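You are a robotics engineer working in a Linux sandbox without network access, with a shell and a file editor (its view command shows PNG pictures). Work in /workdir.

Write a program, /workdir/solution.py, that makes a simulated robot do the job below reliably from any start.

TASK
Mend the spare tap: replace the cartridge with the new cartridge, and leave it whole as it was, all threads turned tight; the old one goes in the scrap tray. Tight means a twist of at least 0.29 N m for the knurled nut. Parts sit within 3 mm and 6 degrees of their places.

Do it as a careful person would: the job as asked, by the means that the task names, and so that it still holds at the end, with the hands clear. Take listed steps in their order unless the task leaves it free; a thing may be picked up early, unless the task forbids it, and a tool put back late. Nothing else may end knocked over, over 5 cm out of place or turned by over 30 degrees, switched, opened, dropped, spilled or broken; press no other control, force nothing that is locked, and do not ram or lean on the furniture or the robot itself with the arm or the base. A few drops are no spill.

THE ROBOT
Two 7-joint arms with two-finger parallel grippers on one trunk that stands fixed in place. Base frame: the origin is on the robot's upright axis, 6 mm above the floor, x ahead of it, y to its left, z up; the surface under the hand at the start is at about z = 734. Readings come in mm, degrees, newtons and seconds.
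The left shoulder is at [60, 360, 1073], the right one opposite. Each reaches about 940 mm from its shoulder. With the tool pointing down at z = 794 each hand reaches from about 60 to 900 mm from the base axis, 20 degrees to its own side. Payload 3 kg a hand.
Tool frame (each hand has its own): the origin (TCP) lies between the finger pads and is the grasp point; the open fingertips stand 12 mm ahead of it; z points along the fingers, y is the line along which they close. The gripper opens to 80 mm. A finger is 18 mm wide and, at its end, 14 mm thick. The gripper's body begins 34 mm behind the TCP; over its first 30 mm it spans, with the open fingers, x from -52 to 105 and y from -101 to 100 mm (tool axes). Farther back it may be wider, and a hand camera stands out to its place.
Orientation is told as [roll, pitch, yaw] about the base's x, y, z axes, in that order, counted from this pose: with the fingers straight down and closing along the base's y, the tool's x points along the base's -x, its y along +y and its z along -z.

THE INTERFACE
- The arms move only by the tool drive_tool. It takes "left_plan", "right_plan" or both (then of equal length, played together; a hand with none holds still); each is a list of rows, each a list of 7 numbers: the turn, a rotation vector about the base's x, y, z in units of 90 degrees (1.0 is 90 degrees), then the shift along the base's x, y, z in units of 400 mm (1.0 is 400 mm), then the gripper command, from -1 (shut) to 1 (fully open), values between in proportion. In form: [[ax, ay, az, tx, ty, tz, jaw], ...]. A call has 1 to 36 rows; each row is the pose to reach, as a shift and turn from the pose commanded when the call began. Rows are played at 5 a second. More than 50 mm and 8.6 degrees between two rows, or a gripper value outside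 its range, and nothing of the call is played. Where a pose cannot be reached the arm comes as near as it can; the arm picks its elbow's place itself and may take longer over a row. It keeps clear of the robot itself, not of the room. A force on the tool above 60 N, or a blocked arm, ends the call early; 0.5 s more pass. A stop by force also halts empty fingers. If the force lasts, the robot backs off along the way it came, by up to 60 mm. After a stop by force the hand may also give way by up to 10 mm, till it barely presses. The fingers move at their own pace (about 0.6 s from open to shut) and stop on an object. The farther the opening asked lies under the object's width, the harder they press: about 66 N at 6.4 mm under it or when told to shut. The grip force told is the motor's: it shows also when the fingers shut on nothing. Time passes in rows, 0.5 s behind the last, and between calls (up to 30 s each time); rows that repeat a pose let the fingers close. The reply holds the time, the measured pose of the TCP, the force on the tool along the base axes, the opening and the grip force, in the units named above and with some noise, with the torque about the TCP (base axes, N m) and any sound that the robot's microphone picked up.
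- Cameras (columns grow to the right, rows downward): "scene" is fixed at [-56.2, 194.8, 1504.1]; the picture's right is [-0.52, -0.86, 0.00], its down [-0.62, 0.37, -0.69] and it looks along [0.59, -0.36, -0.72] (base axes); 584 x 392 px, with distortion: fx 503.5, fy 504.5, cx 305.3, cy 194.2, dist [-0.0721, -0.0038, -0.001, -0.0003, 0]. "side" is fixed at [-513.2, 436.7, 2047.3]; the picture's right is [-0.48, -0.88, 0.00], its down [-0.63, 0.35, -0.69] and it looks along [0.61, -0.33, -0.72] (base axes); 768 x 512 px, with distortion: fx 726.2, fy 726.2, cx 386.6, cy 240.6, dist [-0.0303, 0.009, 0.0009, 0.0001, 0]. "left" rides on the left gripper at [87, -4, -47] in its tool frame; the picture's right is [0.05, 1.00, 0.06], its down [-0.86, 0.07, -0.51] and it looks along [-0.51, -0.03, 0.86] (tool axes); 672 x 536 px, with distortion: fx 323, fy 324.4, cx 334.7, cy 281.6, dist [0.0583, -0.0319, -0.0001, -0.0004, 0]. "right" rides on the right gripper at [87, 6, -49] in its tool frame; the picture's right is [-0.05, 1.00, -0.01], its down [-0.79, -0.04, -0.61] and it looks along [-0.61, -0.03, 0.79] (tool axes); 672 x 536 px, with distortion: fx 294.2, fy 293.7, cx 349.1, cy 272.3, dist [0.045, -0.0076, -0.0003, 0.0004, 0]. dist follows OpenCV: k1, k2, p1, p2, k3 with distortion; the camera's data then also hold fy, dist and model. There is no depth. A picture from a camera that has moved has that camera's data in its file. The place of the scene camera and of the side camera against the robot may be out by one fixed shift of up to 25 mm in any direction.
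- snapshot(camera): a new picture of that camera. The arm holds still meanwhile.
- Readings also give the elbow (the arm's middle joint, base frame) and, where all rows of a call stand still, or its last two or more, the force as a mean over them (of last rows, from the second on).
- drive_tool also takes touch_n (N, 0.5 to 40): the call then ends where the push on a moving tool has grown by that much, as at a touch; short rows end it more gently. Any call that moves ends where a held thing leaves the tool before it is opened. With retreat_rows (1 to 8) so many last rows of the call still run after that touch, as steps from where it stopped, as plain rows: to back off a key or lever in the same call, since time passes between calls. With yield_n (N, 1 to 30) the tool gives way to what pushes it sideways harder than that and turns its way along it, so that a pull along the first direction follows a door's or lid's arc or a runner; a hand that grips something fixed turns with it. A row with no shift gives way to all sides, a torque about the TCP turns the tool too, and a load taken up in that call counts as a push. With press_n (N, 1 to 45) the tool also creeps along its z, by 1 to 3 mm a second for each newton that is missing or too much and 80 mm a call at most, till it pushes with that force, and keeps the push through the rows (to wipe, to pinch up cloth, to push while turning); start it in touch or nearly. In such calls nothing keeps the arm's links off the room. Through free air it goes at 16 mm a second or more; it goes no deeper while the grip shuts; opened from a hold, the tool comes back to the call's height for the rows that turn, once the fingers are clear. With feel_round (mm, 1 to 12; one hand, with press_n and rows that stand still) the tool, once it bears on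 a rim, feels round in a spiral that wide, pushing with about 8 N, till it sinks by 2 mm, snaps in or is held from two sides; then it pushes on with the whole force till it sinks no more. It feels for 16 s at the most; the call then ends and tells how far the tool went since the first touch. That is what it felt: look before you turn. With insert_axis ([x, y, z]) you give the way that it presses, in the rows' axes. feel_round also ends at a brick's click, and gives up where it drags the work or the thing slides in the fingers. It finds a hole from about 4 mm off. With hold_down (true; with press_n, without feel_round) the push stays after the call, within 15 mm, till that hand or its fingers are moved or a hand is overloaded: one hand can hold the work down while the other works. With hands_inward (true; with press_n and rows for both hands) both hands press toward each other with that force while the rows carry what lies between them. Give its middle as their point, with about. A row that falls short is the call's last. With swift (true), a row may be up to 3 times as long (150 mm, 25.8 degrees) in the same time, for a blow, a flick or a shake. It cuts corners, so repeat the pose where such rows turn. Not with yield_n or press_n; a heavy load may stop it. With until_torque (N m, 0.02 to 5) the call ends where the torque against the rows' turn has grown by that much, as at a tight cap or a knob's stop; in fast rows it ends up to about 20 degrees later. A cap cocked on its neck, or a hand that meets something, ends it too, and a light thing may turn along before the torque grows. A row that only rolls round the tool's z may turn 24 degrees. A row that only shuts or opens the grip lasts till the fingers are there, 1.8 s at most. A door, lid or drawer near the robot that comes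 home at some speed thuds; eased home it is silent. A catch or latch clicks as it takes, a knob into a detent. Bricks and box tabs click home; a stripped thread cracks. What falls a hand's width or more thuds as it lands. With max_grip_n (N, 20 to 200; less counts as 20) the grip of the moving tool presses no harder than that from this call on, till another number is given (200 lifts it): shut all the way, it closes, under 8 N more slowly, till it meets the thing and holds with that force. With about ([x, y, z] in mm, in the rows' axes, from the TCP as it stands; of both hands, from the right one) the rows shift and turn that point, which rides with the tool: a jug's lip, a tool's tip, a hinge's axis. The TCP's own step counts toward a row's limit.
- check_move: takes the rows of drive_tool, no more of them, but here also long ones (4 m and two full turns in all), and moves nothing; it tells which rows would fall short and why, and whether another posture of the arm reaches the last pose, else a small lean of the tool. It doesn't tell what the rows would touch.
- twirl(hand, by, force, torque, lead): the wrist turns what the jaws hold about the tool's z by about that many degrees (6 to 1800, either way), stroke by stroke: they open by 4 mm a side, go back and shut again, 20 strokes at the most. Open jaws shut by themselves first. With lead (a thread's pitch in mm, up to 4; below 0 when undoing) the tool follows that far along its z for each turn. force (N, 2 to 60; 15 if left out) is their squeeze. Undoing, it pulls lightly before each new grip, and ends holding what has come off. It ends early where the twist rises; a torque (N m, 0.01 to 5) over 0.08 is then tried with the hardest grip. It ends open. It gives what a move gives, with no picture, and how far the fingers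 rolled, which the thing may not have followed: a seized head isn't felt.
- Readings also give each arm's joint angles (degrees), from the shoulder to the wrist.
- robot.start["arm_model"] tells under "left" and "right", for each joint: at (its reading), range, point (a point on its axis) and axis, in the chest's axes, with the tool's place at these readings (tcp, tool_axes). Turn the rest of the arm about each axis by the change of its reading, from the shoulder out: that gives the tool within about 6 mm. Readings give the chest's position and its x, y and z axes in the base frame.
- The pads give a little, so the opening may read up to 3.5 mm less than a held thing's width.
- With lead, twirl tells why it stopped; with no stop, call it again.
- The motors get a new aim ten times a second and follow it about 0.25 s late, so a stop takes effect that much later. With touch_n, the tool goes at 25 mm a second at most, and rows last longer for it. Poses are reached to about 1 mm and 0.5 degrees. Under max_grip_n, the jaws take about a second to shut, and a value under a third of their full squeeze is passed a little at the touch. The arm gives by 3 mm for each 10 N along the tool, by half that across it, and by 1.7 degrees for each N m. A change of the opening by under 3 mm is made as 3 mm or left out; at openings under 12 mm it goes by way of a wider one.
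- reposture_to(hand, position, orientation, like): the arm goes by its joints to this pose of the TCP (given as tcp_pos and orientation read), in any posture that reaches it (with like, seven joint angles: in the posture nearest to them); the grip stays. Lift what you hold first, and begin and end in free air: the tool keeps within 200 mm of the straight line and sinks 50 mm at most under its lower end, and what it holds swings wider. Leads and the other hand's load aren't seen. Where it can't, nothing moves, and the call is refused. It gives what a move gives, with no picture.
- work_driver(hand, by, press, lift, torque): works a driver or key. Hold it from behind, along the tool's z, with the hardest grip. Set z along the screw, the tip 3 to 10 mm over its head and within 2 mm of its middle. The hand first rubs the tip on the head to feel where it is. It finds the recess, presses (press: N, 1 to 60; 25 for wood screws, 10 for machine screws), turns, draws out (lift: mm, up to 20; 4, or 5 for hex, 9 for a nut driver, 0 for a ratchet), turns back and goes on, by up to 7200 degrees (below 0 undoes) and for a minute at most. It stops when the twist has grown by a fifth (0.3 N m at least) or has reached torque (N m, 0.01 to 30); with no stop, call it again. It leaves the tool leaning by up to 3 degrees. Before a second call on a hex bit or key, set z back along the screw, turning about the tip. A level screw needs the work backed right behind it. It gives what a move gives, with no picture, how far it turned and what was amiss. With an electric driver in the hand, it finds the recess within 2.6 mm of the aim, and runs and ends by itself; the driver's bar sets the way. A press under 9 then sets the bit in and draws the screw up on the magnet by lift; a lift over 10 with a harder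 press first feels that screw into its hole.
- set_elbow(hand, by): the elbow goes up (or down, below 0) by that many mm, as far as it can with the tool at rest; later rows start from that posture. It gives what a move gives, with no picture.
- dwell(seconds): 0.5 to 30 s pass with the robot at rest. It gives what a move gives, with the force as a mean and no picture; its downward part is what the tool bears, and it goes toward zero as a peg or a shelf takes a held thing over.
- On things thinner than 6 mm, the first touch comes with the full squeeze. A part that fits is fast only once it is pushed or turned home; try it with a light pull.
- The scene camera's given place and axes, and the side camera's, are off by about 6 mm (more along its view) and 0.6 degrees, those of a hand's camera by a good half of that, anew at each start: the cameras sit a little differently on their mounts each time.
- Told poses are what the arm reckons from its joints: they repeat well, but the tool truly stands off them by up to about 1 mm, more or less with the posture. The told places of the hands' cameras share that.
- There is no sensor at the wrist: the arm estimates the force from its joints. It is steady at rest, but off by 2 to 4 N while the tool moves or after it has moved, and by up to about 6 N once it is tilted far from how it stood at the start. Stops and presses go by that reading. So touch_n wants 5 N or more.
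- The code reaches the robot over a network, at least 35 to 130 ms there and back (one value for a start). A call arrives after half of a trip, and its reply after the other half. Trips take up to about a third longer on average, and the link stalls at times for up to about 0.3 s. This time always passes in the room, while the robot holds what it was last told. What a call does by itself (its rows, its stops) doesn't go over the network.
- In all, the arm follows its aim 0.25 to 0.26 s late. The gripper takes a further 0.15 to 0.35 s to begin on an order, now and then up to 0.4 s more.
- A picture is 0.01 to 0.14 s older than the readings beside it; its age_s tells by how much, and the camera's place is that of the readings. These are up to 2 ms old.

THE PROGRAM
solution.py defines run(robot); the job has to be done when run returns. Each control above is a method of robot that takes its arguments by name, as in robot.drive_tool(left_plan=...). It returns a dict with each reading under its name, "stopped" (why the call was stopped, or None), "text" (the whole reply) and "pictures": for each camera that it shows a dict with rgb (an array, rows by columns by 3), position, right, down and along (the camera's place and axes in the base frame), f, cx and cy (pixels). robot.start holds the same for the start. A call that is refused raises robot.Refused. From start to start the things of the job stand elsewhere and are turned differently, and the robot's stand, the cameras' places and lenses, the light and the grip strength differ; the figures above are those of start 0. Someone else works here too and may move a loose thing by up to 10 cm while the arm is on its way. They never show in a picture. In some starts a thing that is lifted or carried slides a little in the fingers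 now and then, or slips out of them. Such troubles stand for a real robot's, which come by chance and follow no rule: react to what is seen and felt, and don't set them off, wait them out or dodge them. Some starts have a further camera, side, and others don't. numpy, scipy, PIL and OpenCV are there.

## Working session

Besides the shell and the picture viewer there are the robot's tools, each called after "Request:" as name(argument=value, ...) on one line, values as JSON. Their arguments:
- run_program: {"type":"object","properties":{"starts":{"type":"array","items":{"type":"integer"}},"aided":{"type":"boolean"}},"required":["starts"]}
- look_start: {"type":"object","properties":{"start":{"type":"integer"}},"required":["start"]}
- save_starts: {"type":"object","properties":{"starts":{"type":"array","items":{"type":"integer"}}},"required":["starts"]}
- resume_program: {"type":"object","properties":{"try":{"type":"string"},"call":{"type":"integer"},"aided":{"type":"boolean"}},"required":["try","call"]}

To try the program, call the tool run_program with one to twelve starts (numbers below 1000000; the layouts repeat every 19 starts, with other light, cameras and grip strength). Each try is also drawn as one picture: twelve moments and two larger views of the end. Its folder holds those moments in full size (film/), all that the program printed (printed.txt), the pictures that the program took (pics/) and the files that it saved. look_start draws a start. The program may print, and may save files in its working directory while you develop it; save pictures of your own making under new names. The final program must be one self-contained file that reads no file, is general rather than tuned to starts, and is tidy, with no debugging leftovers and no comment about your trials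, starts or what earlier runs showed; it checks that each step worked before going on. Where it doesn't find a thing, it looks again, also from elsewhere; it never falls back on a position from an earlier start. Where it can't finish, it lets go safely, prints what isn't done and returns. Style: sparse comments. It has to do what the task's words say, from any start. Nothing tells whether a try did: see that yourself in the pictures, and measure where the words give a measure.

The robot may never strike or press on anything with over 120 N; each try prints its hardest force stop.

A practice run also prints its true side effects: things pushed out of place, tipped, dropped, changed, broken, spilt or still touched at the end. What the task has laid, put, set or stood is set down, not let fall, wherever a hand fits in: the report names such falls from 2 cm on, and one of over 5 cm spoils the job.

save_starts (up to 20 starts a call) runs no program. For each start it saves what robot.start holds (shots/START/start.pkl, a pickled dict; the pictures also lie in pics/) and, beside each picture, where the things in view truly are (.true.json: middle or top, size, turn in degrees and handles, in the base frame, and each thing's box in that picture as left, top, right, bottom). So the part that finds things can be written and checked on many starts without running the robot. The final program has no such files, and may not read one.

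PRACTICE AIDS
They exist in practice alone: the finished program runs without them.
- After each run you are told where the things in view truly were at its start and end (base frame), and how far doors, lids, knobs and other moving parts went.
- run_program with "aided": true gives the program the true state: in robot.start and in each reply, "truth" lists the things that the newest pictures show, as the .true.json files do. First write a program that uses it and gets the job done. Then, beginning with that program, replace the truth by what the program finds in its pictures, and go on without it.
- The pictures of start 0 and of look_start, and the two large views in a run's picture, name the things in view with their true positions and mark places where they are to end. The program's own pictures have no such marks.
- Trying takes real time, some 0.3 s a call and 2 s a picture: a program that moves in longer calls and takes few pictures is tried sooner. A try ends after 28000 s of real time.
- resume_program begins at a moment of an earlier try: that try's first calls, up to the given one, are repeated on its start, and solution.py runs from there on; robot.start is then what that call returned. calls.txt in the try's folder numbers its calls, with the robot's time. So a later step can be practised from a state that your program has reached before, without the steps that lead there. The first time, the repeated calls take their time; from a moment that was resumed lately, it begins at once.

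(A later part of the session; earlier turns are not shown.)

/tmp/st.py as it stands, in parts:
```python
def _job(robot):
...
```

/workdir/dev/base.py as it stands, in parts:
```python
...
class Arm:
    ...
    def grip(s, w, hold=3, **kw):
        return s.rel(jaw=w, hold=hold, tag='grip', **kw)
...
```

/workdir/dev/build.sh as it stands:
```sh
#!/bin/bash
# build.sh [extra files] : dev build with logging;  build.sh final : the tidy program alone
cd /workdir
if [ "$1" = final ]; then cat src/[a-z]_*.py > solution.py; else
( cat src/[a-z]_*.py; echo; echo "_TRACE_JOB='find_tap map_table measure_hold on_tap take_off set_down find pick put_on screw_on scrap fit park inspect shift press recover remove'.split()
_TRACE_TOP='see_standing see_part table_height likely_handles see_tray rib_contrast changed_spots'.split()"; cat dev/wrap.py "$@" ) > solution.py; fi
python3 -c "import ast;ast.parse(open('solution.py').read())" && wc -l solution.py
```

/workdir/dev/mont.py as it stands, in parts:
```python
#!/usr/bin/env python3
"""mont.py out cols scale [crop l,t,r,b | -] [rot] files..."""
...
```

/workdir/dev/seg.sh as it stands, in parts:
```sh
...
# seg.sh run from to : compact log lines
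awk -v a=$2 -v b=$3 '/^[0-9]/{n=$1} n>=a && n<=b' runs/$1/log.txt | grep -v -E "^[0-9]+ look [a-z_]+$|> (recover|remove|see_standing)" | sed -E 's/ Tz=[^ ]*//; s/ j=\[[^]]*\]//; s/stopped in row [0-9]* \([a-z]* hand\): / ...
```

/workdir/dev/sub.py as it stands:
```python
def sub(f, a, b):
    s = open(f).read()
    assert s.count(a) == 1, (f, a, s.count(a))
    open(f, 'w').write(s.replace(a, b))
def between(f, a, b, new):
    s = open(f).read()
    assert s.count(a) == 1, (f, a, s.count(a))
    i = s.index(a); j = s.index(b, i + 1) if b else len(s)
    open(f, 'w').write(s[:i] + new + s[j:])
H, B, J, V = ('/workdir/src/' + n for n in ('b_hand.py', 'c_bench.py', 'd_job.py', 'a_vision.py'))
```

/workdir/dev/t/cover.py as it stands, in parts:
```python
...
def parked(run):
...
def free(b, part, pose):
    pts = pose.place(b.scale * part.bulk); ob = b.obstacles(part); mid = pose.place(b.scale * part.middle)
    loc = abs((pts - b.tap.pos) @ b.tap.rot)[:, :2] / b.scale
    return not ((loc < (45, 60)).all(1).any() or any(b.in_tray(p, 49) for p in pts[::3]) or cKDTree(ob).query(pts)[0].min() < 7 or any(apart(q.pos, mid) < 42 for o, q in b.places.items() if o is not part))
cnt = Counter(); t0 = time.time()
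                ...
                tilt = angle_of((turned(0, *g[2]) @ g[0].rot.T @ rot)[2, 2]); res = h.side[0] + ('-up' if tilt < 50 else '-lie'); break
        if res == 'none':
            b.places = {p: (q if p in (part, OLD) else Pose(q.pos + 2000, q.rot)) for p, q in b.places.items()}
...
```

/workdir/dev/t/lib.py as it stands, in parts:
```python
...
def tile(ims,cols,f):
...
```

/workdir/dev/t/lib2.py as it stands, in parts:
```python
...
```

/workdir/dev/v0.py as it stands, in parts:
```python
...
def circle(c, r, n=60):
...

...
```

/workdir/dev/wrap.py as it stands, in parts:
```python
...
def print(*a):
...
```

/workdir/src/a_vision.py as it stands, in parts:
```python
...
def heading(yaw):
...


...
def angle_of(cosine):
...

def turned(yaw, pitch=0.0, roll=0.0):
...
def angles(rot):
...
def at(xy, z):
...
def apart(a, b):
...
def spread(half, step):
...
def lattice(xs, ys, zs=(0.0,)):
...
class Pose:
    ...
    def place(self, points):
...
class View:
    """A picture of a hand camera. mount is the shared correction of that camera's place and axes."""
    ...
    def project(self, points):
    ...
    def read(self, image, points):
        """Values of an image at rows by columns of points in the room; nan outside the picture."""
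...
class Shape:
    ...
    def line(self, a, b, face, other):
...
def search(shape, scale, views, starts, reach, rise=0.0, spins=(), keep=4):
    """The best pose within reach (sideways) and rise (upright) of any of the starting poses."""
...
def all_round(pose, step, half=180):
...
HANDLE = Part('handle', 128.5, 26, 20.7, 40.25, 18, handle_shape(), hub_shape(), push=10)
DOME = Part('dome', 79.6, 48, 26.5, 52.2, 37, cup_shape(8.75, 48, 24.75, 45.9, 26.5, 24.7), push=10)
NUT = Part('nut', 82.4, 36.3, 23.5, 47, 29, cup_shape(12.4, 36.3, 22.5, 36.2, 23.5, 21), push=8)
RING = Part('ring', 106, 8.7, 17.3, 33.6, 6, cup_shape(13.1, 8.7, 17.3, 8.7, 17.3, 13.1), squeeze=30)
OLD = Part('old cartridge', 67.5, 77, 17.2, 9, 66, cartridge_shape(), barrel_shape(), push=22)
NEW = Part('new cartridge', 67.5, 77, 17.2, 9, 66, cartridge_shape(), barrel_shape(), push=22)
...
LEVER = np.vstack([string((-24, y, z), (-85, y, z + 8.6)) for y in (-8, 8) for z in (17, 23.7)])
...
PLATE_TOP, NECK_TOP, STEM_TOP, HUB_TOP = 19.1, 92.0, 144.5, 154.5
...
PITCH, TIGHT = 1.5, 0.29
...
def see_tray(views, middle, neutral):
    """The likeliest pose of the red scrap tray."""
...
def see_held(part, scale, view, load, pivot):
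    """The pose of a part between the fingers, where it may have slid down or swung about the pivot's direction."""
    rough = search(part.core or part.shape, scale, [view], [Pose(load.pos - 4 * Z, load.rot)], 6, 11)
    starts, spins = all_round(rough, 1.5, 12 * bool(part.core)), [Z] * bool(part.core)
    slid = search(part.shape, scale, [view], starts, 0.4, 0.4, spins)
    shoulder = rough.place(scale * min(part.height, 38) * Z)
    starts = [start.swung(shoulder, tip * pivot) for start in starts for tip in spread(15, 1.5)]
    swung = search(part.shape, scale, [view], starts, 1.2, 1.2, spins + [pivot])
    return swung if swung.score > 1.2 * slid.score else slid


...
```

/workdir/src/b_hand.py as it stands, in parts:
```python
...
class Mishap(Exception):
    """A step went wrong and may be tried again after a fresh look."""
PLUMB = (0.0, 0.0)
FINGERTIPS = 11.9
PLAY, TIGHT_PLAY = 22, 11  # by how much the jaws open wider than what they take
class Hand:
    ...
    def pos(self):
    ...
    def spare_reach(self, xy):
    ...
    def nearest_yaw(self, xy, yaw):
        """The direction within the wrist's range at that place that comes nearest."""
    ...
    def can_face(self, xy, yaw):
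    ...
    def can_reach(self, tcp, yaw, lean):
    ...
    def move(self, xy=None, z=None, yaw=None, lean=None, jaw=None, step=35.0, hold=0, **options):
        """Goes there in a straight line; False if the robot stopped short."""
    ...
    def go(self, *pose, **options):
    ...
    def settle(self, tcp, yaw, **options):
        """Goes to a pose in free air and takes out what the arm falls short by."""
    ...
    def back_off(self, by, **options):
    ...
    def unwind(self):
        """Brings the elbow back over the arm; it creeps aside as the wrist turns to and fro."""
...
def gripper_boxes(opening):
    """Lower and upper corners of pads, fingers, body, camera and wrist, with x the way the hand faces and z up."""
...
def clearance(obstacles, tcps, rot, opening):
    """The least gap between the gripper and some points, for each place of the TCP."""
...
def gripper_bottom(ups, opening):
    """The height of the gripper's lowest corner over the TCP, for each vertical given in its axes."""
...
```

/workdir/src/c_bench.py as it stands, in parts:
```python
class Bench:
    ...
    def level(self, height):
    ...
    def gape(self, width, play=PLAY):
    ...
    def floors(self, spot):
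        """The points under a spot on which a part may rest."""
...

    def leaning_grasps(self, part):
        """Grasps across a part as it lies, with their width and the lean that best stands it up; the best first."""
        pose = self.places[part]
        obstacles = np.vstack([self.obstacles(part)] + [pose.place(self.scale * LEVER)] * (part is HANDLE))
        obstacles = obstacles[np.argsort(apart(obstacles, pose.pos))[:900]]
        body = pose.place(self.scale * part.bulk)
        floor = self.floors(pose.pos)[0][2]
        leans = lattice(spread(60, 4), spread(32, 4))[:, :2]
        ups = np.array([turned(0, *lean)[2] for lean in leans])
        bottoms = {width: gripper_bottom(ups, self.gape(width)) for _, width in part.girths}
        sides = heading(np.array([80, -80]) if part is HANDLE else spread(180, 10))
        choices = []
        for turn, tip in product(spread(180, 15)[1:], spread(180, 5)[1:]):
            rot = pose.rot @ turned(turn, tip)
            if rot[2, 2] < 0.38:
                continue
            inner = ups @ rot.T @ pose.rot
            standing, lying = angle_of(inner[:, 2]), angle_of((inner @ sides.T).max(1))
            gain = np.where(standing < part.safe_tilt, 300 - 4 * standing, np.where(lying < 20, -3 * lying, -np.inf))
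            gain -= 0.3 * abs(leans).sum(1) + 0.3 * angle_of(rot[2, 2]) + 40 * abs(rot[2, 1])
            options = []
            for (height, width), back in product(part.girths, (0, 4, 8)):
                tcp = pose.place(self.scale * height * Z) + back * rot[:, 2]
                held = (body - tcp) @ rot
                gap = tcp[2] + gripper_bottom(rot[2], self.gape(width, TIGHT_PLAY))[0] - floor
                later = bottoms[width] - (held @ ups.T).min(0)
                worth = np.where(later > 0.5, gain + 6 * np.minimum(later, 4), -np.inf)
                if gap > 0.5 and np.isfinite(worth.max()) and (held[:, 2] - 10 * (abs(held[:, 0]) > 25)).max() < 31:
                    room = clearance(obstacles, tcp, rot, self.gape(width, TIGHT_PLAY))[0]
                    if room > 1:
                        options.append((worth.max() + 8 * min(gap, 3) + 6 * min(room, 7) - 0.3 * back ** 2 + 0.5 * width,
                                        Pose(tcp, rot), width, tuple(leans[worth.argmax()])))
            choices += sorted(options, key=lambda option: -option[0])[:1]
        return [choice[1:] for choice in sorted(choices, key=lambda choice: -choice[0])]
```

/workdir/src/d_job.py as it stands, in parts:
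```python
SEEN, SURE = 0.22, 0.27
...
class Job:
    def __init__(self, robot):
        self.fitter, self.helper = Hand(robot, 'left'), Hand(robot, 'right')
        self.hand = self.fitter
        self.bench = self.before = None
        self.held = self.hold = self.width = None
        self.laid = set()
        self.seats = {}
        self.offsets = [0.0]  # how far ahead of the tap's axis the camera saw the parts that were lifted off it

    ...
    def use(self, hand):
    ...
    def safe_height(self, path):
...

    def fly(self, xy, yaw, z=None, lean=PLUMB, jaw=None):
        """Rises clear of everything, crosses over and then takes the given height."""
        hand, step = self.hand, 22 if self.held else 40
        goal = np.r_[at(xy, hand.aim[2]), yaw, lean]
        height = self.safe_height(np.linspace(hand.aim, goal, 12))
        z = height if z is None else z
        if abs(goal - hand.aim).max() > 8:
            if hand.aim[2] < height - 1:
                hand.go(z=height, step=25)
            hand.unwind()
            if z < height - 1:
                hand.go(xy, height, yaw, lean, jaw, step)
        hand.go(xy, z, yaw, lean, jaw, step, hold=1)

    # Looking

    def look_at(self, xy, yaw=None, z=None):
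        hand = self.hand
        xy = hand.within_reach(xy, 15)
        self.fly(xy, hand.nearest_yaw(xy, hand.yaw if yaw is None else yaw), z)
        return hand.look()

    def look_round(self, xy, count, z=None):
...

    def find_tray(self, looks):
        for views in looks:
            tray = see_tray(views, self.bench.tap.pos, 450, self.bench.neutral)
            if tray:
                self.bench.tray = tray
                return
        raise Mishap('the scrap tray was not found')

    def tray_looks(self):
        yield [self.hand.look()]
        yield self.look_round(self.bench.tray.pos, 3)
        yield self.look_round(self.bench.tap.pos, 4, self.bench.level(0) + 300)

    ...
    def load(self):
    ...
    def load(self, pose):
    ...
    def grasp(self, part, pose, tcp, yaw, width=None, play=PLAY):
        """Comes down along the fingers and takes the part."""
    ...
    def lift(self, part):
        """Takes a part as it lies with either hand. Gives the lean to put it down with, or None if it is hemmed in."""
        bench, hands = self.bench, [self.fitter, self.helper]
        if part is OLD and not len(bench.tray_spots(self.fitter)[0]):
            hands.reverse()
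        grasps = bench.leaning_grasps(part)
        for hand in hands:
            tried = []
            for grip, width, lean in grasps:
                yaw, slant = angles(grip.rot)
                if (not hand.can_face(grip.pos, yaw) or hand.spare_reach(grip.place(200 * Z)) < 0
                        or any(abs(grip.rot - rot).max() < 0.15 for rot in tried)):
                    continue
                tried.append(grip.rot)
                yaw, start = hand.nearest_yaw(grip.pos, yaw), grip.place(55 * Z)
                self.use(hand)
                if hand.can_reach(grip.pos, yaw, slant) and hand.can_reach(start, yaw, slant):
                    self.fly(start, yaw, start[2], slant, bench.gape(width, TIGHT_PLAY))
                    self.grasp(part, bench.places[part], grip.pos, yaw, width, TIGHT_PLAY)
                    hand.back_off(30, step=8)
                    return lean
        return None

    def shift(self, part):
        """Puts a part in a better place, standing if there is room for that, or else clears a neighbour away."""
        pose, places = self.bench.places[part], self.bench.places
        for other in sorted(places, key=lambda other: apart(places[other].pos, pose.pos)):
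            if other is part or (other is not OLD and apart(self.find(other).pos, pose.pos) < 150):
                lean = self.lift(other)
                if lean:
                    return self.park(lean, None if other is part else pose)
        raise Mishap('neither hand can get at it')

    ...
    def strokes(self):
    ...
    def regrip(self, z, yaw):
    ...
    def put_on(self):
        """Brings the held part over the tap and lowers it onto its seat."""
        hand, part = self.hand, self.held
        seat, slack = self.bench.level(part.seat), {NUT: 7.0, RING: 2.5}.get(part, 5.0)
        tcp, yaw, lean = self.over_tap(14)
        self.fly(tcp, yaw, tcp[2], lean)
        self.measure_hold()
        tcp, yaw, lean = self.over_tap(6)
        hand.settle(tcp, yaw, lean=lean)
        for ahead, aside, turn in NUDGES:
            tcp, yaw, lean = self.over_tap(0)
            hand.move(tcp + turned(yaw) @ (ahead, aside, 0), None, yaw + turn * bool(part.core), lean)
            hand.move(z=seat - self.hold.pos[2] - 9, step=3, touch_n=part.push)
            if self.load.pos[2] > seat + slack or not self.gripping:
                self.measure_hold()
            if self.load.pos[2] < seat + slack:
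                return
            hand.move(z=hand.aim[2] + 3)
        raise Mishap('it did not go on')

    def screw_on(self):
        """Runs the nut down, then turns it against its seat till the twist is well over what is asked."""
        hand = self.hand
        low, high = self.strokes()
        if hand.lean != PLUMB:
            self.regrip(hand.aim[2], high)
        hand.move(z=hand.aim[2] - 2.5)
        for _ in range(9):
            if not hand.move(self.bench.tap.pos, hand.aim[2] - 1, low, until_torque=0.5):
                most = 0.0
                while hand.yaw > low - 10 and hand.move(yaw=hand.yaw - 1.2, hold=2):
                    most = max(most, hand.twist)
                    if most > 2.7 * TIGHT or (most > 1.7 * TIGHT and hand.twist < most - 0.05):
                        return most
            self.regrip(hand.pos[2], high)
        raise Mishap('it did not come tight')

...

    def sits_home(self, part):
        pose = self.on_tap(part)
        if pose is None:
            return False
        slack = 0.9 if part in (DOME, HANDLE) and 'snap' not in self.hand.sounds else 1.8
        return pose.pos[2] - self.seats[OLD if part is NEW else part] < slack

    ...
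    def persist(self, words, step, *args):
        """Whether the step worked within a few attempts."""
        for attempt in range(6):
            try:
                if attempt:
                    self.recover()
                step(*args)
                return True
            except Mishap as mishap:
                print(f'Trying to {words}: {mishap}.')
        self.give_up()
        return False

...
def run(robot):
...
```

```bash
cd /workdir && cat > dev/x.py <<'E'
def _run(robot):
    job = _job(robot)
    hand = job.hand; hand.jaw = 0
    out = []
    z = hand.aim[2]
    for k in range(20):
        z += 1.5
        try: ok = hand.move(z=z, step=2, hold=2)
        except Mishap: out.append('SLIP'); break
        out.append(f"{z:.0f}:{hand.pos[2]:.1f}/{hand.push:.0f}/{hand.opening}" + '!' * (not ok) + hand.sounds)
        if hand.sounds: break
    print(' '.join(out)); out = []
E
dev/build.sh /tmp/st.py dev/x.py
```

```text
1580 solution.py
```

Request:
resume_program(try="024_start42", call=64, aided=true)

```text
start 42: the program ran to its end; ended at 122 s after 5 calls; force stops 0; side effects: mx dome is still touched; picture: runs/026_start42/film.png
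truly, at the start (base frame, mm): new cartridge middle [545.0, 134.0, 776.0], turned 140.0 degrees; cover dome middle [484.0, 20.0, 839.0], turned -93.0 degrees; mixer handle middle [452.0, 22.0, 879.0], turned -93.0 degrees; scrap top [501.0, -143.0, 743.0], turned -86.0 degrees; pink soap bottle middle [624.0, -304.0, 788.0], turned -88.0 degrees; scrap tray middle [501.0, -143.0, 751.0], turned -86.0 degrees; palm brush middle [475.0, -293.0, 776.0], turned -131.0 degrees; green soap bottle middle [651.0, -405.0, 788.0], turned -88.0 degrees; spare tap leaflet middle [810.0, 36.0, 871.0], turned -88.0 degrees; pink pump head middle [496.0, -410.0, 749.0], turned -101.0 degrees
truly, at the end (base frame, mm): new cartridge middle [545.0, 134.0, 776.0], turned 140.0 degrees; cover dome middle [483.0, 20.0, 840.0], turned -94.0 degrees; mixer handle middle [435.0, 161.0, 755.0], turned -147.0 degrees; scrap top [501.0, -143.0, 743.0], turned -86.0 degrees; scrap tray middle [501.0, -143.0, 751.0], turned -86.0 degrees; spare tap leaflet middle [810.0, 36.0, 871.0], turned -88.0 degrees; palm brush middle [475.0, -293.0, 776.0], turned -131.0 degrees; pink soap bottle middle [624.0, -304.0, 788.0], turned -88.0 degrees; drip grid middle [417.0, -519.0, 749.0], turned -88.0 degrees; cream gift box right inner wall middle [415.0, 421.0, 740.0], turned to 0.0 degrees (shut 90.0, open 0.0); cream gift box right lid wing middle [605.0, 420.0, 740.0], turned to 0.0 degrees (shut 90.0, open 0.0); cream gift box right back ear middle [523.0, 448.0, 740.0], turned to 0.0 degrees (shut 90.0, open 0.0); pink pump head middle [496.0, -410.0, 749.0], turned -101.0 degrees; cream gift box right wall top middle [429.0, 450.0, 740.0], turned to 0.0 degrees (shut 90.0, open 0.0)
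truly, parts that move: cream gift box right inner wall turns from 90 (shut) to 0 (open) degrees: 0 at the start, 0 to 0 on the way, 0 at the end; cream gift box right wall top turns from 90 (shut) to 0 (open) degrees: 0 at the start, 0 to 0 on the way, 0 at the end; cream gift box right back ear turns from 90 (shut) to 0 (open) degrees: 0 at the start, 0 to 0 on the way, 0 at the end; cream gift box right outer wall turns from 90 (shut) to 0 (open) degrees: -0 at the start, -0 to -0 on the way, -0 at the end; cream gift box right lid wing turns from 90 (shut) to 0 (open) degrees: 0 at the start, 0 to 0 on the way, 0 at the end; cream gift box right front ear turns from 90 (shut) to 0 (open) degrees: -0 at the start, -0 to -0 on the way, -0 at the end; cream gift box lid turns from 90 (shut) to 0 (open) degrees: -0 at the start, -0 to -0 on the way, -0 at the end; cream gift box back wall turns from 90 (shut) to 0 (open) degrees: -0 at the start, -0 to -0 on the way, -0 at the end
852:851.0/-4/50.8 854:851.0/-8/50.8 856:851.0/-14/50.8 857:851.0/-18/50.8 858:860.1/3/50.6heard: pop
calls 5 t 121.7 cpu 0
```

```bash
cd /workdir && cat > /tmp/t.py <<'E'
import sys,re
for r in sys.argv[1:]:
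    L=open(r+'/log.txt').read().split('\n')
    idx=[i for i,l in enumerate(L) if ' l screw_on' in l]
    if not idx: continue
    tz=lambda l: float(re.search(r'Tz=(\S+)',l)[1])
    rel=next(l for l in L[idx[-1]:] if ' l release' in l)
    last=[];i=idx[-1]
    while ' l screw_on' in L[i]: last.insert(0,L[i]); i-=1
    ny=[m[1] for l in L[:idx[-1]+1] if (m:=re.search(r'nut:\[[^\]]*\] y(-?\d+)',l))]
    yaw=lambda l: float(re.search(r'o=\[[^,]*,[^,]*,([^\]]*)',l)[1])
    print(r[-2:],'bias',tz(rel),'start',tz(L[i]),'|',*[round(tz(l)-tz(rel),2) for l in last][-12:],'| yaw',round(yaw(last[0])-yaw(last[-1])),'nut',ny[0],ny[-1])
E
python3 /tmp/t.py runs/020_* runs/024_* | sed 's/0\././g'
```

```text
15 bias -.03 start -.06 | -.11 .19 .26 .29 .32 1.0 | yaw 4 nut -71 -140
16 bias .05 start .19 | .4 -.11 .39 .4 .4 .36 .36 .53 .41 | yaw 25 nut -29 -139
17 bias .09 start -.23 | -.29 .02 .44 .54 .6 .52 | yaw 4 nut -2 -148
18 bias -.11 start .1 | -.62 .26 .58 .66 .8 1.0 | yaw 3 nut 7 160
19 bias .08 start .08 | -.22 .18 .3 .28 1.06 | yaw 3 nut 179 -120
20 bias .06 start -.05 | -.18 .25 .22 .2 .23 .55 .87 | yaw 6 nut 64 -112
21 bias -.01 start .0 | .01 .6 .79 .79 .72 | yaw 3 nut 140 -26
22 bias .06 start -.09 | .01 .44 1.13 | yaw 0 nut -92 -177
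24 bias .15 start .11 | -.12 .25 .38 .38 .87 | yaw 3 nut 47 165
25 bias -.07 start .0 | .02 .22 .31 .17 .7 .86 | yaw 4 nut 177 -98
26 bias .0 start -.11 | -.08 -.11 .08 .06 .1 .38 1.08 | yaw 28 nut -47 118
33 bias -.02 start .01 | -.21 .01 .6 .64 .55 | yaw 3 nut -57 58
34 bias .05 start .14 | -.02 -.04 .46 .53 .53 .52 .5 .5 .61 1.23 | yaw -286 nut -71 63
35 bias .04 start .01 | .28 .24 .35 .17 .31 .13 .23 .11 .27 .43 .67 .99 | yaw 14 nut -29 -140
36 bias .12 start .06 | -.2 .3 .69 | yaw 0 nut -2 -159
37 bias -.07 start .08 | .33 .31 .22 .07 .14 .12 -.06 .35 .64 .66 .82 .68 | yaw 23 nut 7 -36
38 bias .16 start .09 | -.1 .26 .23 .26 .18 .59 .47 | yaw 6 nut 179 95
39 bias -.2 start -.09 | -.03 .32 .4 .44 1.1 | yaw 3 nut 64 -127
40 bias .05 start -.03 | -.06 .41 1.1 | yaw 0 nut 140 -40
41 bias .0 start -.06 | -.3 .26 .41 .36 .47 .5 .61 1.38 | yaw 6 nut -92 -88
43 bias .15 start -.12 | .01 .34 .34 .29 .26 .17 .49 1.18 | yaw 6 nut 47 179
44 bias .3 start .13 | -.38 .2 .26 .3 .32 .36 .35 .4 .79 | yaw 7 nut 177 -114
```

```bash
cd /workdir && python3 - <<'E'
exec(open('/workdir/dev/sub.py').read())
between(J, "    def find_tray(self, looks):", "    def tray_looks", '''    def find_tray(self, looks):
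        """One picture may confirm the tray's place; a new place takes several."""
        bench = self.bench
        for views in looks:
            tray = see_tray(views, bench.tap.pos, bench.neutral)
            if tray.score > SURE and (len(views) > 1 or apart(tray.pos, bench.tray.pos) < 8):
                bench.tray = tray
                return
        raise Mishap('the scrap tray was not found')

''')
between(J, "    def fly(self", "    # Looking", '''    def fly(self, xy, yaw, z=None, lean=PLUMB, jaw=None):
        """Rises clear of everything, crosses over upright and then takes the given lean and height."""
        hand, step = self.hand, 22 if self.held else 40
        goal = np.r_[at(xy, hand.aim[2]), yaw, lean]
        corners = [hand.aim, np.r_[hand.aim[:4], PLUMB], np.r_[goal[:4], PLUMB], goal]
        height = self.safe_height(np.vstack([np.linspace(a, b, 12) for a, b in zip(corners, corners[1:])]))
        z = height if z is None else z
        if abs(goal - hand.aim).max() > 8:
            if hand.aim[2] < height - 1:
                hand.go(z=height, step=25)
            if hand.lean != PLUMB:
                hand.go(lean=PLUMB)
            hand.unwind()
            if z < height - 1 or lean != PLUMB:
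                hand.go(xy, height, yaw, PLUMB, jaw, step)
            if lean != PLUMB:
                hand.go(lean=lean)
        hand.go(xy, z, yaw, lean, jaw, step, hold=1)

''')
sub(V, """    starts, spins = all_round(rough, 1.5, 12 * bool(part.core)), [Z] * bool(part.core)
""", """    starts, spins = all_round(rough, 1.5, 12 * (part is HANDLE)), [Z] * (part is HANDLE)
""")
sub(J, "{NUT: 7.0, RING: 2.5}", "{NUT: 7.0, NEW: 3.0, RING: 2.5}")
sub(J, """touch_n=part.push)
""", """touch_n=part.push)
            if part is NEW and self.load.pos[2] < self.bench.level(NECK_TOP) - 2:
                self.bear_down(seat - self.hold.pos[2] + 0.5)
""")
between(J, "    def screw_on(self):", "    def sits_home", '''    def bear_down(self, z):
        """Pushes on to a height with growing force, till the part snaps in or no fit would need more."""
        hand = self.hand
        while hand.pos[2] > z and hand.push < 46 and 'snap' not in hand.sounds:
            if not hand.move(z=hand.aim[2] - 3, step=2, hold=1):
                break
        hand.move(z=hand.pos[2])

    def screw_on(self):
        """Turns the nut down till the twist is well over what is asked, or the pads slip on it twice running."""
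        hand, twist = self.hand, 0.0
        low, high = self.strokes()
        if hand.lean != PLUMB:
            self.regrip(hand.aim[2], high)
        hand.move(z=hand.aim[2] - 2.5)
        for _ in range(10):
            if not hand.move(self.bench.tap.pos, hand.aim[2] - 1, low, until_torque=0.5):
                for yaw in np.arange(hand.yaw, max(hand.yaw - 20, low - 10), -1.2)[1:]:
                    if not hand.move(yaw=yaw, hold=2) or hand.twist > 2.7 * TIGHT:
                        break
            if hand.twist > 2.7 * TIGHT or min(twist, hand.twist) > 1.3 * TIGHT:
                return hand.twist
            twist = hand.twist
            self.regrip(hand.pos[2], high)
        raise Mishap('it did not come tight')

    def press(self, part):
        """Pushes a loosely set part home with the fingertips."""
        hand, seat = self.hand, self.bench.seat(part)
        top = seat.pos[2] + part.height * self.bench.scale + FINGERTIPS
        hand.settle(at(seat.pos, hand.aim[2]), hand.yaw, lean=PLUMB, jaw=20 if part is DOME else 0)
        hand.go(hold=4)
        hand.move(z=top + 2, step=4, hold=1, touch_n=15)
        self.bear_down(top - 6)
        hand.move(z=hand.aim[2] + 25, step=5)
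        hand.go(jaw=self.bench.gape(part.width))

''')
E
grep -n "grep -B3" /dev/null; grep -h -A3 "snap" runs/024_start35/log.txt runs/024_start39/log.txt | grep -B1 -A1 snap | sed -E 's/ Tz=[^ ]*//; s/ j=\[[^]]*\]//; s/ o=\[[^]]*\]//; s/, /,/g' | cut -c1-130 | head -8; grep -B4 snap runs/024_start35/log.txt | sed -E 's/ Tz=[^ ]*//; s/ j=\[[^]]*\]//; s/ o=\[[^]]*\]//; s/, /,/g' | cut -c1-130
```

```text
325 l press t=553.4 p=[455.2,110.2,886.8] F=[-6.2,2.6,30.6] w=19.5 g=0 heard: snap
326 l press t=555.5 p=[454.3,110.8,911.5] F=[1.5,-1.9,-2.1] w=19.5 g=0 dome:[454,110,851] y7 t0
--
--
356 l press t=595.9 p=[454.9,110.3,912.7] F=[-9.8,6.2,44.3] w=0.0 g=47 heard: snap handle:[422,106,892] y7 t0
357 l press t=598.3 p=[454.8,110.3,937.5] F=[0.8,-1.6,-1.5] w=0.0 g=47
--
--
321 l press t=547.7 p=[454.6,110.7,896.3] F=[1.3,-0.1,-0.4] w=19.5 g=0
322 l press t=549.9 p=[455.2,110.3,887.2] F=[-1.9,0.9,10.1] w=19.5 g=0 dome:[455,110,852] y7 t0
323 l press t=551.0 p=[455.2,110.4,887.1] F=[-2.7,0.2,16.5] w=19.5 g=0
324 l press t=552.2 p=[455.2,110.3,887.1] F=[-5.1,1.8,24.2] w=19.5 g=0
325 l press t=553.4 p=[455.2,110.2,886.8] F=[-6.2,2.6,30.6] w=19.5 g=0 heard: snap
--
352 l press t=591.3 p=[454.7,110.4,913.7] F=[-2.6,1.4,18.0] w=0.0 g=47
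353 l press t=592.5 p=[454.7,110.3,913.7] F=[-4.7,3.0,25.5] w=0.0 g=48
354 l press t=593.6 p=[454.8,110.2,913.6] F=[-6.9,4.4,32.6] w=0.0 g=48
355 l press t=594.8 p=[454.9,110.1,913.5] F=[-8.9,6.0,40.0] w=0.0 g=48
356 l press t=595.9 p=[454.9,110.3,912.7] F=[-9.8,6.2,44.3] w=0.0 g=47 heard: snap handle:[422,106,892] y7 t0
```

```bash
cd /workdir && python3 - <<'E'
exec(open('/workdir/dev/sub.py').read())
sub(J, "hand.push < 46 and", "hand.push < 51 and")
sub(J, "if not hand.move(z=hand.aim[2] - 3, step=2, hold=1):", "if not hand.move(z=hand.aim[2] - 2, hold=1):")
open(B,'a').write('''
    def pushes(self, part):
        """Starts and ends of strokes with shut fingers that push a part into the open; the best first."""
        pose = self.places[part]
        body, middle = pose.place(self.scale * part.bulk), pose.place(self.scale * part.middle)
        obstacles = self.obstacles(part)
        obstacles = obstacles[np.argsort(apart(obstacles, middle))[:900]]
        near, plan = cKDTree(obstacles), cKDTree(obstacles[:, :2])
        floor, steps, choices = self.floors(middle)[0][2], np.arange(0, 61, 6), []
        for way in heading(spread(180, 15)[1:]):
            gaps = np.minimum.accumulate(near.query(body + steps[:, None, None] * way)[0].min(1))
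            ends = middle + steps[gaps > min(gaps[0], 9) - 2, None] * way
            openness = np.minimum(plan.query(ends[:, :2], 150)[0], 90).mean(1) + 0.1 * apart(ends, self.cloud_middle)
            for yaw, pitch in product(spread(180, 15)[1:], (0, 20, 35, 50, -15, -30)) if len(ends) > 2 else ():
                rot = turned(yaw, pitch)
                rise = floor + 3 - gripper_bottom(rot[2], 0)[0]
                tcps = at(middle, rise) + np.arange(-90, 60, 6)[:, None] * way
                first = (clearance(body, tcps, rot, 0) < 2).argmax()
                free = np.minimum.accumulate(clearance(obstacles, tcps[first - 2:first + len(ends)], rot, 0)) > 1 if first > 1 else []
                count = np.sum(free) - 3
                if count > 1 and rise < floor + 20:
                    choices.append((openness[count] - openness[0] - 0.02 * abs(pitch), Pose(tcps[first - 2], rot), tcps[first + count], count * 6 * way))
        return [choice[1:] for choice in sorted(choices, key=lambda choice: -choice[0])]
'''.replace(" + 0.1 * apart(ends, self.cloud_middle)", ""))
E
python3 - <<'E'
s=open('/workdir/dev/t/cover.py').read()
s=s.replace("return not ((loc","return b.room[apart(b.mat, mid).argmin()] > 0 and not ((loc")
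a=s.index("        if res == 'none':"); 
s=s[:a]+'''        def ok(): return any(h.can_face(g[0].pos, angles(g[0].rot)[0]) and h.spare_reach(g[0].place(200 * Z)) >= 0 for g in b.leaning_grasps(part) for h in hands)
        if res == 'none':
            loc = lambda: ((b.places[part].place(part.middle) - b.tap.pos) @ b.tap.rot)[:2].round().astype(int).tolist()
            trail = [loc()]
            for n in range(4):
                p = next((p for p in b.pushes(part) if any(h.can_face(p[0].pos, angles(p[0].rot)[0]) and h.spare_reach(p[0].place(200 * Z)) >= 0 for h in hands)), None)
                if not p: break
                b.places[part] = Pose(b.places[part].pos + p[2], rot); trail.append(loc())
                if ok(): res = f'push{n + 1}'; break
        if res == 'none':
            b.places = {p: (q if p in (part, OLD) else Pose(q.pos + 2000, q.rot)) for p, q in b.places.items()}
            if ok(): res = 'clear'
            print(run[-2:], k, st, trail, res, flush=True)
        cnt[res] += 1
print(cnt, time.time() - t0)
'''
open('/workdir/dev/t/cover.py','w').write(s)
E
(timeout 570 python3 dev/t/cover.py 1 12 runs/024_start3[3-8] & timeout 570 python3 dev/t/cover.py 2 12 runs/024_start39 runs/024_start4[0134] runs/020_start26; wait)
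```

```text
39 new (90, 0) [[-106, -14], [-98, -5], [-87, 1]] none
39 ring (90, 0) [[-51, 83], [-54, 71]] none
34 ring (0, 0) [[94, 31]] clear
39 old (90, 0) [[-69, 39]] none
40 handle (3.6, 180) [[-73, -7], [-72, -19]] none
41 ring (0, 0) [[-69, -47], [-58, -50], [-47, -55], [-36, -61], [-34, -49]] none
35 ring (0, 0) [[62, 60], [57, 49], [53, 38], [41, 36]] none
41 ring (0, 0) [[63, -27]] none
36 nut (90, 0) [[-79, 41], [-67, 41], [-63, 30], [-60, 18], [-53, 8]] none
36 ring (0, 0) [[179, 8], [185, 32]] none
44 old (90, 0) [[-84, 10]] clear
44 handle (0, 0) [[-78, -1]] none
36 ring (0, 0) [[79, -75], [89, -90], [80, -82], [83, -94], [73, -88]] none
44 ring (0, 0) [[-67, 2]] none
44 ring (0, 0) [[67, -44]] none
37 new (90, 0) [[-106, 40], [-99, 30], [-91, 21]] clear
37 ring (0, 0) [[154, -81]] none
37 ring (0, 0) [[112, -117]] none
38 ring (0, 0) [[-67, 15]] none
38 ring (0, 0) [[185, -58], [194, -65], [206, -69]] none
Counter({'l-up': 43, 'l-lie': 11, 'none': 8, 'push1': 6, 'clear': 2, 'r-lie': 1, 'push2': 1}) 61.474331855773926Traceback (most recent call last):
  File "/workdir/dev/t/cover.py", line 15, in <module>
    b0 = parked(run); full = dict(b0.places)
  File "/workdir/dev/t/cover.py", line 7, in parked
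    m = re.search(r'> find  ' + k + r'[^<]*<(\[.*\]) y(\S+) s', L); b.places[PARTS[k]] = Pose(np.array(eval(m[1])), turned(float(m[2])))
                                                                                                            ~^^^
TypeError: 'NoneType' object is not subscriptable
```

```bash
cd /workdir && python3 - <<'E'
exec(open('/workdir/dev/sub.py').read())
between(B, "            for (height, width), back in product(part.girths", "                    room = clearance", '''            for (height, width), back in product(part.girths, (0, 4, 8)):
                tcp = pose.place(self.scale * height * Z) + back * rot[:, 2]
                gap = tcp[2] + gripper_bottom(rot[2], self.gape(width, TIGHT_PLAY))[0] - floor
                tcp[2] += max(1.3 - gap, 0)
                held = (body - tcp) @ rot
                later = bottoms[width] - (held @ ups.T).min(0)
                worth = np.where(later > 0.5, gain + 6 * np.minimum(later, 4), -np.inf)
                if gap > back - min(0.3 * width, 8.5) and np.isfinite(worth.max()) and (held[:, 2] - 10 * (abs(held[:, 0]) > 25)).max() < 31:
''')
between(B, "    def pushes(self, part):", None, '''    def pushes(self, part):
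        """Strokes with shut fingers that push a part into the open, as first pose and last place; the best first."""
        body = self.places[part].place(self.scale * part.bulk)
        middle = self.floors(self.places[part].place(self.scale * part.middle))[0]
        obstacles = self.obstacles(part)
        obstacles = obstacles[np.argsort(apart(obstacles, middle))[:900]]
        fence = cKDTree(obstacles[obstacles[:, 2] < max(body[:, 2].max(), self.level(30)), :2])
        steps, choices = np.arange(0, 61, 6)[:, None], []
        for way in heading(spread(180, 15)[1:]):
            gaps = np.minimum.accumulate(fence.query((body + steps[:, None] * way)[..., :2])[0].min(1))
            ends = middle + steps[gaps > min(gaps[0], 9) - 2] * way
            crowding = (np.exp(-apart(obstacles, ends[:, None]) / 30) * (obstacles[:, 2] - middle[2] + 20)).sum(1)
            if crowding[-1] > 0.9 * crowding[0]:
                continue
            for yaw, pitch in product(spread(180, 15)[1:], (0, 20, 35, 50, -15, -30)):
                rot = turned(yaw, pitch)
                tcps = middle + (2.5 - gripper_bottom(rot[2], 0)[0]) * Z + np.arange(-120, 61, 6)[:, None] * way
                tcps = tcps[(clearance(body, tcps, rot, 0) < 2).argmax() - 2:][:len(ends) + 2]
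                count = np.minimum.accumulate(clearance(obstacles, tcps, rot, 0) > 1).sum() - 3
                if count > 1 and crowding[count] < 0.9 * crowding[0]:
                    choices.append((crowding[count] * (200 + abs(pitch)), Pose(tcps[0], rot), tcps[count + 2], count * 6 * way))
        return [choice[1:] for choice in sorted(choices, key=lambda choice: choice[0])]
''')
E
(timeout 570 python3 dev/t/cover.py 1 15 runs/024_start3[3-8] & timeout 570 python3 dev/t/cover.py 2 15 runs/024_start39 runs/024_start4[0134]; wait)
```

```text
33 handle (-10, -90) [[96, -103]] none
39 new (90, 0) [[-106, -14]] clear
39 ring (90, 0) [[-51, 83]] none
39 old (90, 0) [[-69, 39]] none
39 new (90, 0) [[-61, -86]] none
34 new (90, 0) [[-78, -84]] clear
40 nut (90, 0) [[161, 19]] none
34 ring (0, 0) [[-91, -23]] none
41 ring (0, 0) [[130, -79]] none
35 new (90, 0) [[-98, 51]] clear
41 ring (0, 0) [[-69, -47]] none
41 ring (0, 0) [[63, -27]] none
36 ring (90, 0) [[79, -78]] none
36 dome (90, 0) [[160, -36]] none
37 handle (0, 0) [[87, 5]] none
43 ring (0, 0) [[-62, 141]] clear
37 handle (0, 0) [[156, -64]] none
44 nut (90, 0) [[-83, 30]] none
37 handle (0, 0) [[65, -6]] none
44 new (90, 0) [[95, -43]] none
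37 new (90, 0) [[131, -18]] none
44 ring (0, 0) [[-66, -22]] none
38 old (90, 0) [[-89, -10]] none
44 ring (0, 0) [[105, 77]] none
38 ring (0, 0) [[-81, -51]] none
Counter({'l-up': 41, 'l-lie': 18, 'none': 11, 'push1': 3, 'clear': 2}) 39.90881156921387
38 ring (0, 0) [[-63, 25]] none
Counter({'l-up': 58, 'l-lie': 15, 'none': 11, 'clear': 2, 'r-lie': 2, 'r-up': 1, 'push1': 1}) 45.22416615486145
```

```bash
cd /workdir && cat > /tmp/t.py <<'E'
import sys; sys.argv=['',1,0]
exec(open('/workdir/dev/t/cover.py').read())
ims=[]
for run,pts in (('41',[(130,-79),(-69,-47),(63,-27)]),('44',[(105,77),(-66,-22)]),('38',[(-81,-51),(-63,25)]),('37',[(87,5),(156,-64)])):
    b=parked('runs/024_start'+run); b.places.pop(RING); b.places.pop(NEW)
    im=np.zeros((420,420,3),np.uint8); px=lambda p:(int(210-0.8*p[1]),int(250-0.8*p[0]))
    for p,r in zip((b.mat-b.tap.pos)@b.tap.rot,b.room):
        if r>0: cv2.circle(im,px(p),4,(50,50,50),-1)
    for p in (b.obstacles()-b.tap.pos)@b.tap.rot:
        cv2.circle(im,px(p),1,cv2.applyColorMap(np.uint8([[min(255,p[2])]]),cv2.COLORMAP_TURBO)[0,0].tolist(),-1)
    for p in pts:
        cv2.circle(im,px(p),14,(255,255,255),1)
        c=b.tap.place(np.array([*p,13.3])); ob=b.obstacles()
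        print(run,p,sorted(((round(float(clearance(ob,c+3*Z*(abs(pi)>10),turned(y,pi),b.gape(33.6,11))[0]),1),int(y),pi) for y in spread(180,15) for pi in (-30,-15,0,15,30,45)),reverse=True)[:3])
    ims.append(im)
tile(ims,2,'my/m.png')
E
python3 /tmp/t.py
```

```text
Counter() 1.1920928955078125e-06
41 (130, -79) [(-5.2, 0, -15), (-8.4, -15, -15), (-8.9, -15, -30)]
41 (-69, -47) [(-3.0, 90, -15), (-3.5, 75, -30), (-3.5, -105, 30)]
41 (63, -27) [(-2.9, 15, 15), (-3.9, 30, 15), (-3.9, -150, -15)]
44 (105, 77) [(-4.6, 15, -15), (-8.8, 0, 0), (-9.1, 150, 45)]
44 (-66, -22) [(-4.1, -105, 45), (-7.0, -90, 30), (-9.1, -105, 30)]
38 (-81, -51) [(3.4, -120, 45), (1.5, 60, -30), (1.5, -120, 30)]
38 (-63, 25) [(-3.8, 90, 45), (-4.3, 105, 45), (-4.6, 105, 15)]
37 (87, 5) [(-6.5, 90, 30), (-6.9, -30, 15), (-7.7, 120, -15)]
37 (156, -64) [(-9.4, -15, -15), (-9.7, -15, -30), (-9.9, 0, -15)]
```

View /workdir/my/m.png

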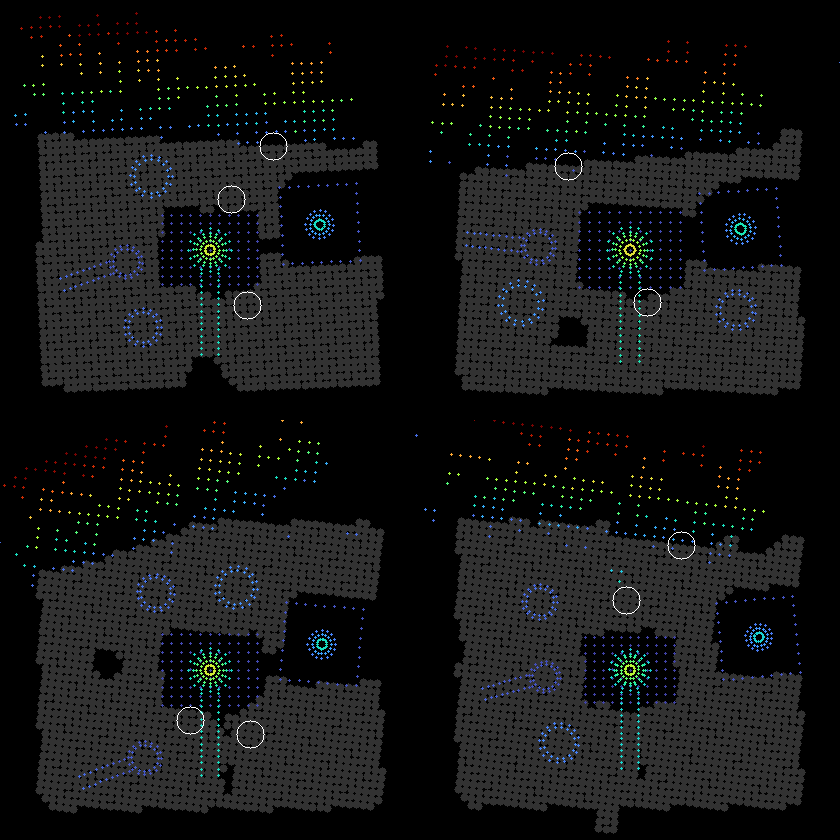

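```bash
cd /workdir && python3 - <<'E'
exec(open('/workdir/dev/sub.py').read())
sub(B, "                    if room > 1:\n                        options.append((worth.max() + 8 * min(gap, 3) + 6 * min(room, 7)", "                    if room > -7:\n                        options.append((worth.max() + 8 * min(gap, 3) + 6 * min(room, 7) + (room < 1) * (100 * room - 600)")
sub(B, "clearance(obstacles, tcps, rot, 0) > 1)", "clearance(obstacles, tcps, rot, 0) > -4)")
E
(timeout 570 python3 dev/t/cover.py 1 15 runs/024_start3[3-8] & timeout 570 python3 dev/t/cover.py 2 15 runs/024_start39 runs/024_start4[0134]; wait)
```

```text
39 ring (90, 0) [[-51, 83]] none
44 new (90, 0) [[95, -43]] none
37 new (90, 0) [[131, -18]] none
Counter({'l-up': 52, 'l-lie': 20, 'none': 2, 'push1': 1}) 33.45997595787048
Counter({'l-up': 65, 'l-lie': 24, 'none': 1}) 38.06446051597595
```

```bash
cd /workdir && python3 - <<'E'
exec(open('/workdir/dev/sub.py').read())
between(B, "\n    def pushes(self, part):", None, "")
E
ls runs/024_start41/film | head -20; python3 dev/mont.py my/m.png 2 1.5 120,20,420,330 runs/024_start41/film/*0[36]*.png 2>&1 | tail -1
```

```text
00_0s.png
01_46s.png
02_75s.png
03_113s.png
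04_141s.png
05_197s.png
06_246s.png
07_348s.png
08_435s.png
09_607s.png
10_711s.png
11_794s.png
```

```bash
cd /workdir && cat > /tmp/t.py <<'E'
exec(open('/workdir/dev/t/lib2.py').read())
ims=[]
for s in range(39):
    d=pickle.load(open(f'shots/{s}/start.pkl','rb'))
    for cam in ('scene',):
        v=View(d['pictures'][cam],np.zeros(6))
        for side in ('right','left'):
            r,p,y=d[side+'_orientation']; P=Pose(np.array(d[side+'_tcp_pos']),turned(y,p,r))
            c=v.project(P.place(110*Z)); H,W=v.rgb.shape[:2]
            if not (90<c[0]<W-90 and 95<c[1]<H-80): continue
            k=2.2; M=np.array([[1/k,0,c[0]-110],[0,1/k,c[1]-110]])
            im=cv2.warpAffine(v.rgb[...,::-1],M,(484,484),flags=cv2.WARP_INVERSE_MAP|cv2.INTER_CUBIC)
            for lo,hi in gripper_boxes(80)[[0,3,5,6]]:
                hi=np.minimum(hi,[999,999,160]); cs=np.array(list(product(*zip(lo,hi)))); q=((v.project(P.place(cs))-c+110)*k).astype(int)
                for i,j in combinations(range(8),2):
                    if bin(i^j).count('1')==1: cv2.line(im,tuple(q[i].tolist()),tuple(q[j].tolist()),(0,255,0),1)
            ims.append(im)
print(len(ims)); tile([ims[0],ims[len(ims)//2]],2,'my/m.png')
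E
python3 /tmp/t.py
```

```text
13
```

View /workdir/my/m.png

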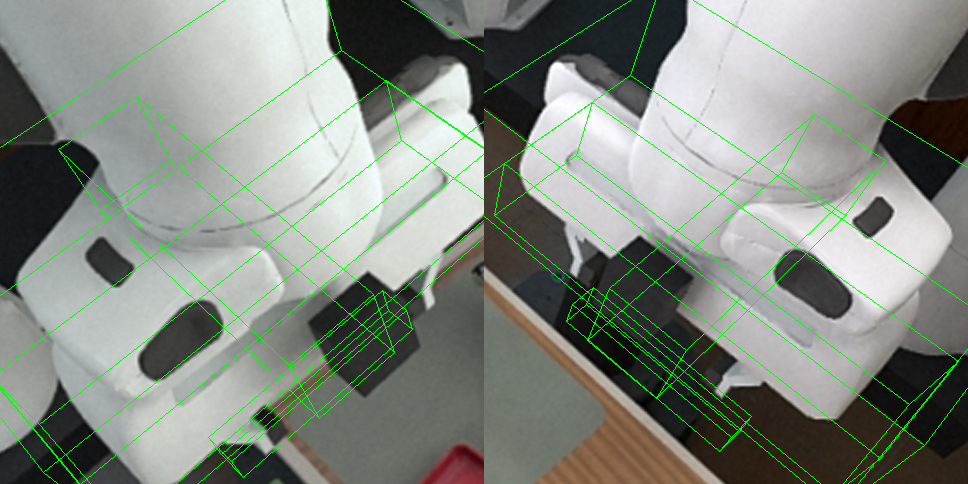

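```bash
cd /workdir && python3 - <<'E'
exec(open('/workdir/dev/sub.py').read())
between(B, "    def leaning_grasps(self, part):", None, '''    def leaning_grasps(self, part):
        """Grasps across a part as it lies, with their width and the lean that best stands it up; the best first."""
        pose = self.places[part]
        obstacles = np.vstack([self.obstacles(part)] + [pose.place(self.scale * LEVER)] * (part is HANDLE))
        obstacles = obstacles[np.argsort(apart(obstacles, pose.pos))[:900]]
        body, floor = pose.place(self.scale * part.bulk), self.floors(pose.pos)[0][2]
        leans = lattice(spread(60, 4), spread(32, 4))[:, :2]
        ups = np.array([turned(0, *lean)[2] for lean in leans])
        bottoms = {width: gripper_bottom(ups, self.gape(width)) for _, width in part.girths}
        sides = heading(np.array([80, -80]) if part is HANDLE else spread(180, 10))

        def options(rot, gain):
            for (height, width), back in product(part.girths, (0, 4, 8)):
                tcp, gape = pose.place(self.scale * height * Z) + back * rot[:, 2], self.gape(width, TIGHT_PLAY)
                gap = tcp[2] + gripper_bottom(rot[2], gape)[0] - floor
                tcp[2] += max(1.3 - gap, 0)
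                held = (body - tcp) @ rot
                later = bottoms[width] - (held @ ups.T).min(0)
                worth = np.where(later > 0.5, gain + 6 * np.minimum(later, 4), -np.inf)
                under_palm = (held[:, 2] - 10 * (abs(held[:, 0]) > 25)).max() < 31
                if back - gap < min(0.3 * width, 8.5) and np.isfinite(worth.max()) and under_palm:
                    room = clearance(obstacles, tcp, rot, gape)[0]
                    ease = 8 * min(gap, 3) + (6 * min(room, 7) if room > 1 else 100 * room - 600)
                    if room > -7:
                        yield (worth.max() + ease - 0.3 * back ** 2 + 0.5 * width,
                               Pose(tcp, rot), width, tuple(leans[worth.argmax()]))

        choices = []
        for turn, tip in product(spread(180, 15)[1:], spread(180, 5)[1:]):
            rot = pose.rot @ turned(turn, tip)
            if rot[2, 2] > 0.38:
                inner = ups @ rot.T @ pose.rot
                standing, lying = angle_of(inner[:, 2]), angle_of((inner @ sides.T).max(1))
                gain = np.where(standing < part.safe_tilt, 300 - 4 * standing, np.where(lying < 20, -3 * lying, -np.inf))
                gain -= 0.3 * abs(leans).sum(1) + 0.3 * angle_of(rot[2, 2]) + 40 * abs(rot[2, 1])
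                choices += sorted(options(rot, gain), key=lambda option: -option[0])[:1]
        return [choice[1:] for choice in sorted(choices, key=lambda choice: -choice[0])]
''')
between(J, "        grasps = bench.leaning_grasps(part)", "    def shift(self", '''        for hand, (grip, width, lean) in product(hands, bench.leaning_grasps(part)):
            yaw, slant = angles(grip.rot)
            stale = any(other is hand and abs(grip.rot - old.rot).max() < 0.2 and apart(grip.pos, old.pos) < 15
                        for other, old in self.tried)
            if stale or not hand.can_face(grip.pos, yaw) or hand.spare_reach(grip.place(200 * Z)) < 0:
                continue
            self.tried.append((hand, grip))
            self.use(hand)
            yaw, start = hand.nearest_yaw(grip.pos, yaw), grip.place(55 * Z)
            if hand.can_reach(grip.pos, yaw, slant) and hand.can_reach(start, yaw, slant):
                self.fly(start, yaw, start[2], slant, bench.gape(width, TIGHT_PLAY))
                self.grasp(part, bench.places[part], grip.pos, yaw, width, TIGHT_PLAY)
                hand.back_off(55, step=8)
                self.tried.clear()
                return lean
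        return None

''')
sub(J, "        self.laid = set()\n", "        self.laid, self.tried = set(), []\n")
sub(J, "for attempt in range(6):", "for attempt in range(8):")
E
grep -n "def fly" -A22 src/d_job.py | tail -6; python3 dev/ev.py runs/023_* | grep -E "==|DROP|not found" | cut -c1-120 | head -50
```

```text
54-        hand.go(xy, z, yaw, lean, jaw, step, hold=1)
55-
56-    # Looking
57-
58-    def look_at(self, xy, yaw=None, z=None):
59-        hand = self.hand
== runs/023_start23
224 ** DROP new put_on [29, 55, 102]
327 ** DROP ring put_on [-20, 182, 112]
408 ** DROP nut put_on [88, -58, 65]
603 ** DROP handle put_on [-45, 53, 153]
== runs/023_start26
53 ** DROP handle park [-13, 68, 158]
93 ** DROP dome park [-8, 73, 158]
199 ** DROP nut park [-21, 55, 157]
324 ** DROP ring put_on [-38, 113, 32]
== runs/023_start27
175 ** DROP old park [6, -47, 110]
369 ** DROP new put_on [-94, -66, 83]
550 !! find new ('it was not found') TRUE [421,213,24] y-42 t90
== runs/023_start28
51 ** DROP handle park [-6, 57, 165]
152 ** DROP nut park [-43, 31, 165]
216 ** DROP old park [13, -158, 89]
== runs/023_start29
174 ** DROP old park [14, -128, 90]
== runs/023_start30
131 ** DROP nut park [4, 81, 151]
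191 !! find nut ('it was not found') TRUE [731,535,753] y-36 t90
== runs/023_start31
122 ** DROP nut park [46, -45, 149]
192 ** DROP old park [-100, 116, 95]
258 !! find old ('it was not found') TRUE [359,25,761] y-43 t80
392 ** DROP new put_on [84, -139, 100]
== runs/023_start32
224 ** DROP ring put_on [-48, -87, 148]
```

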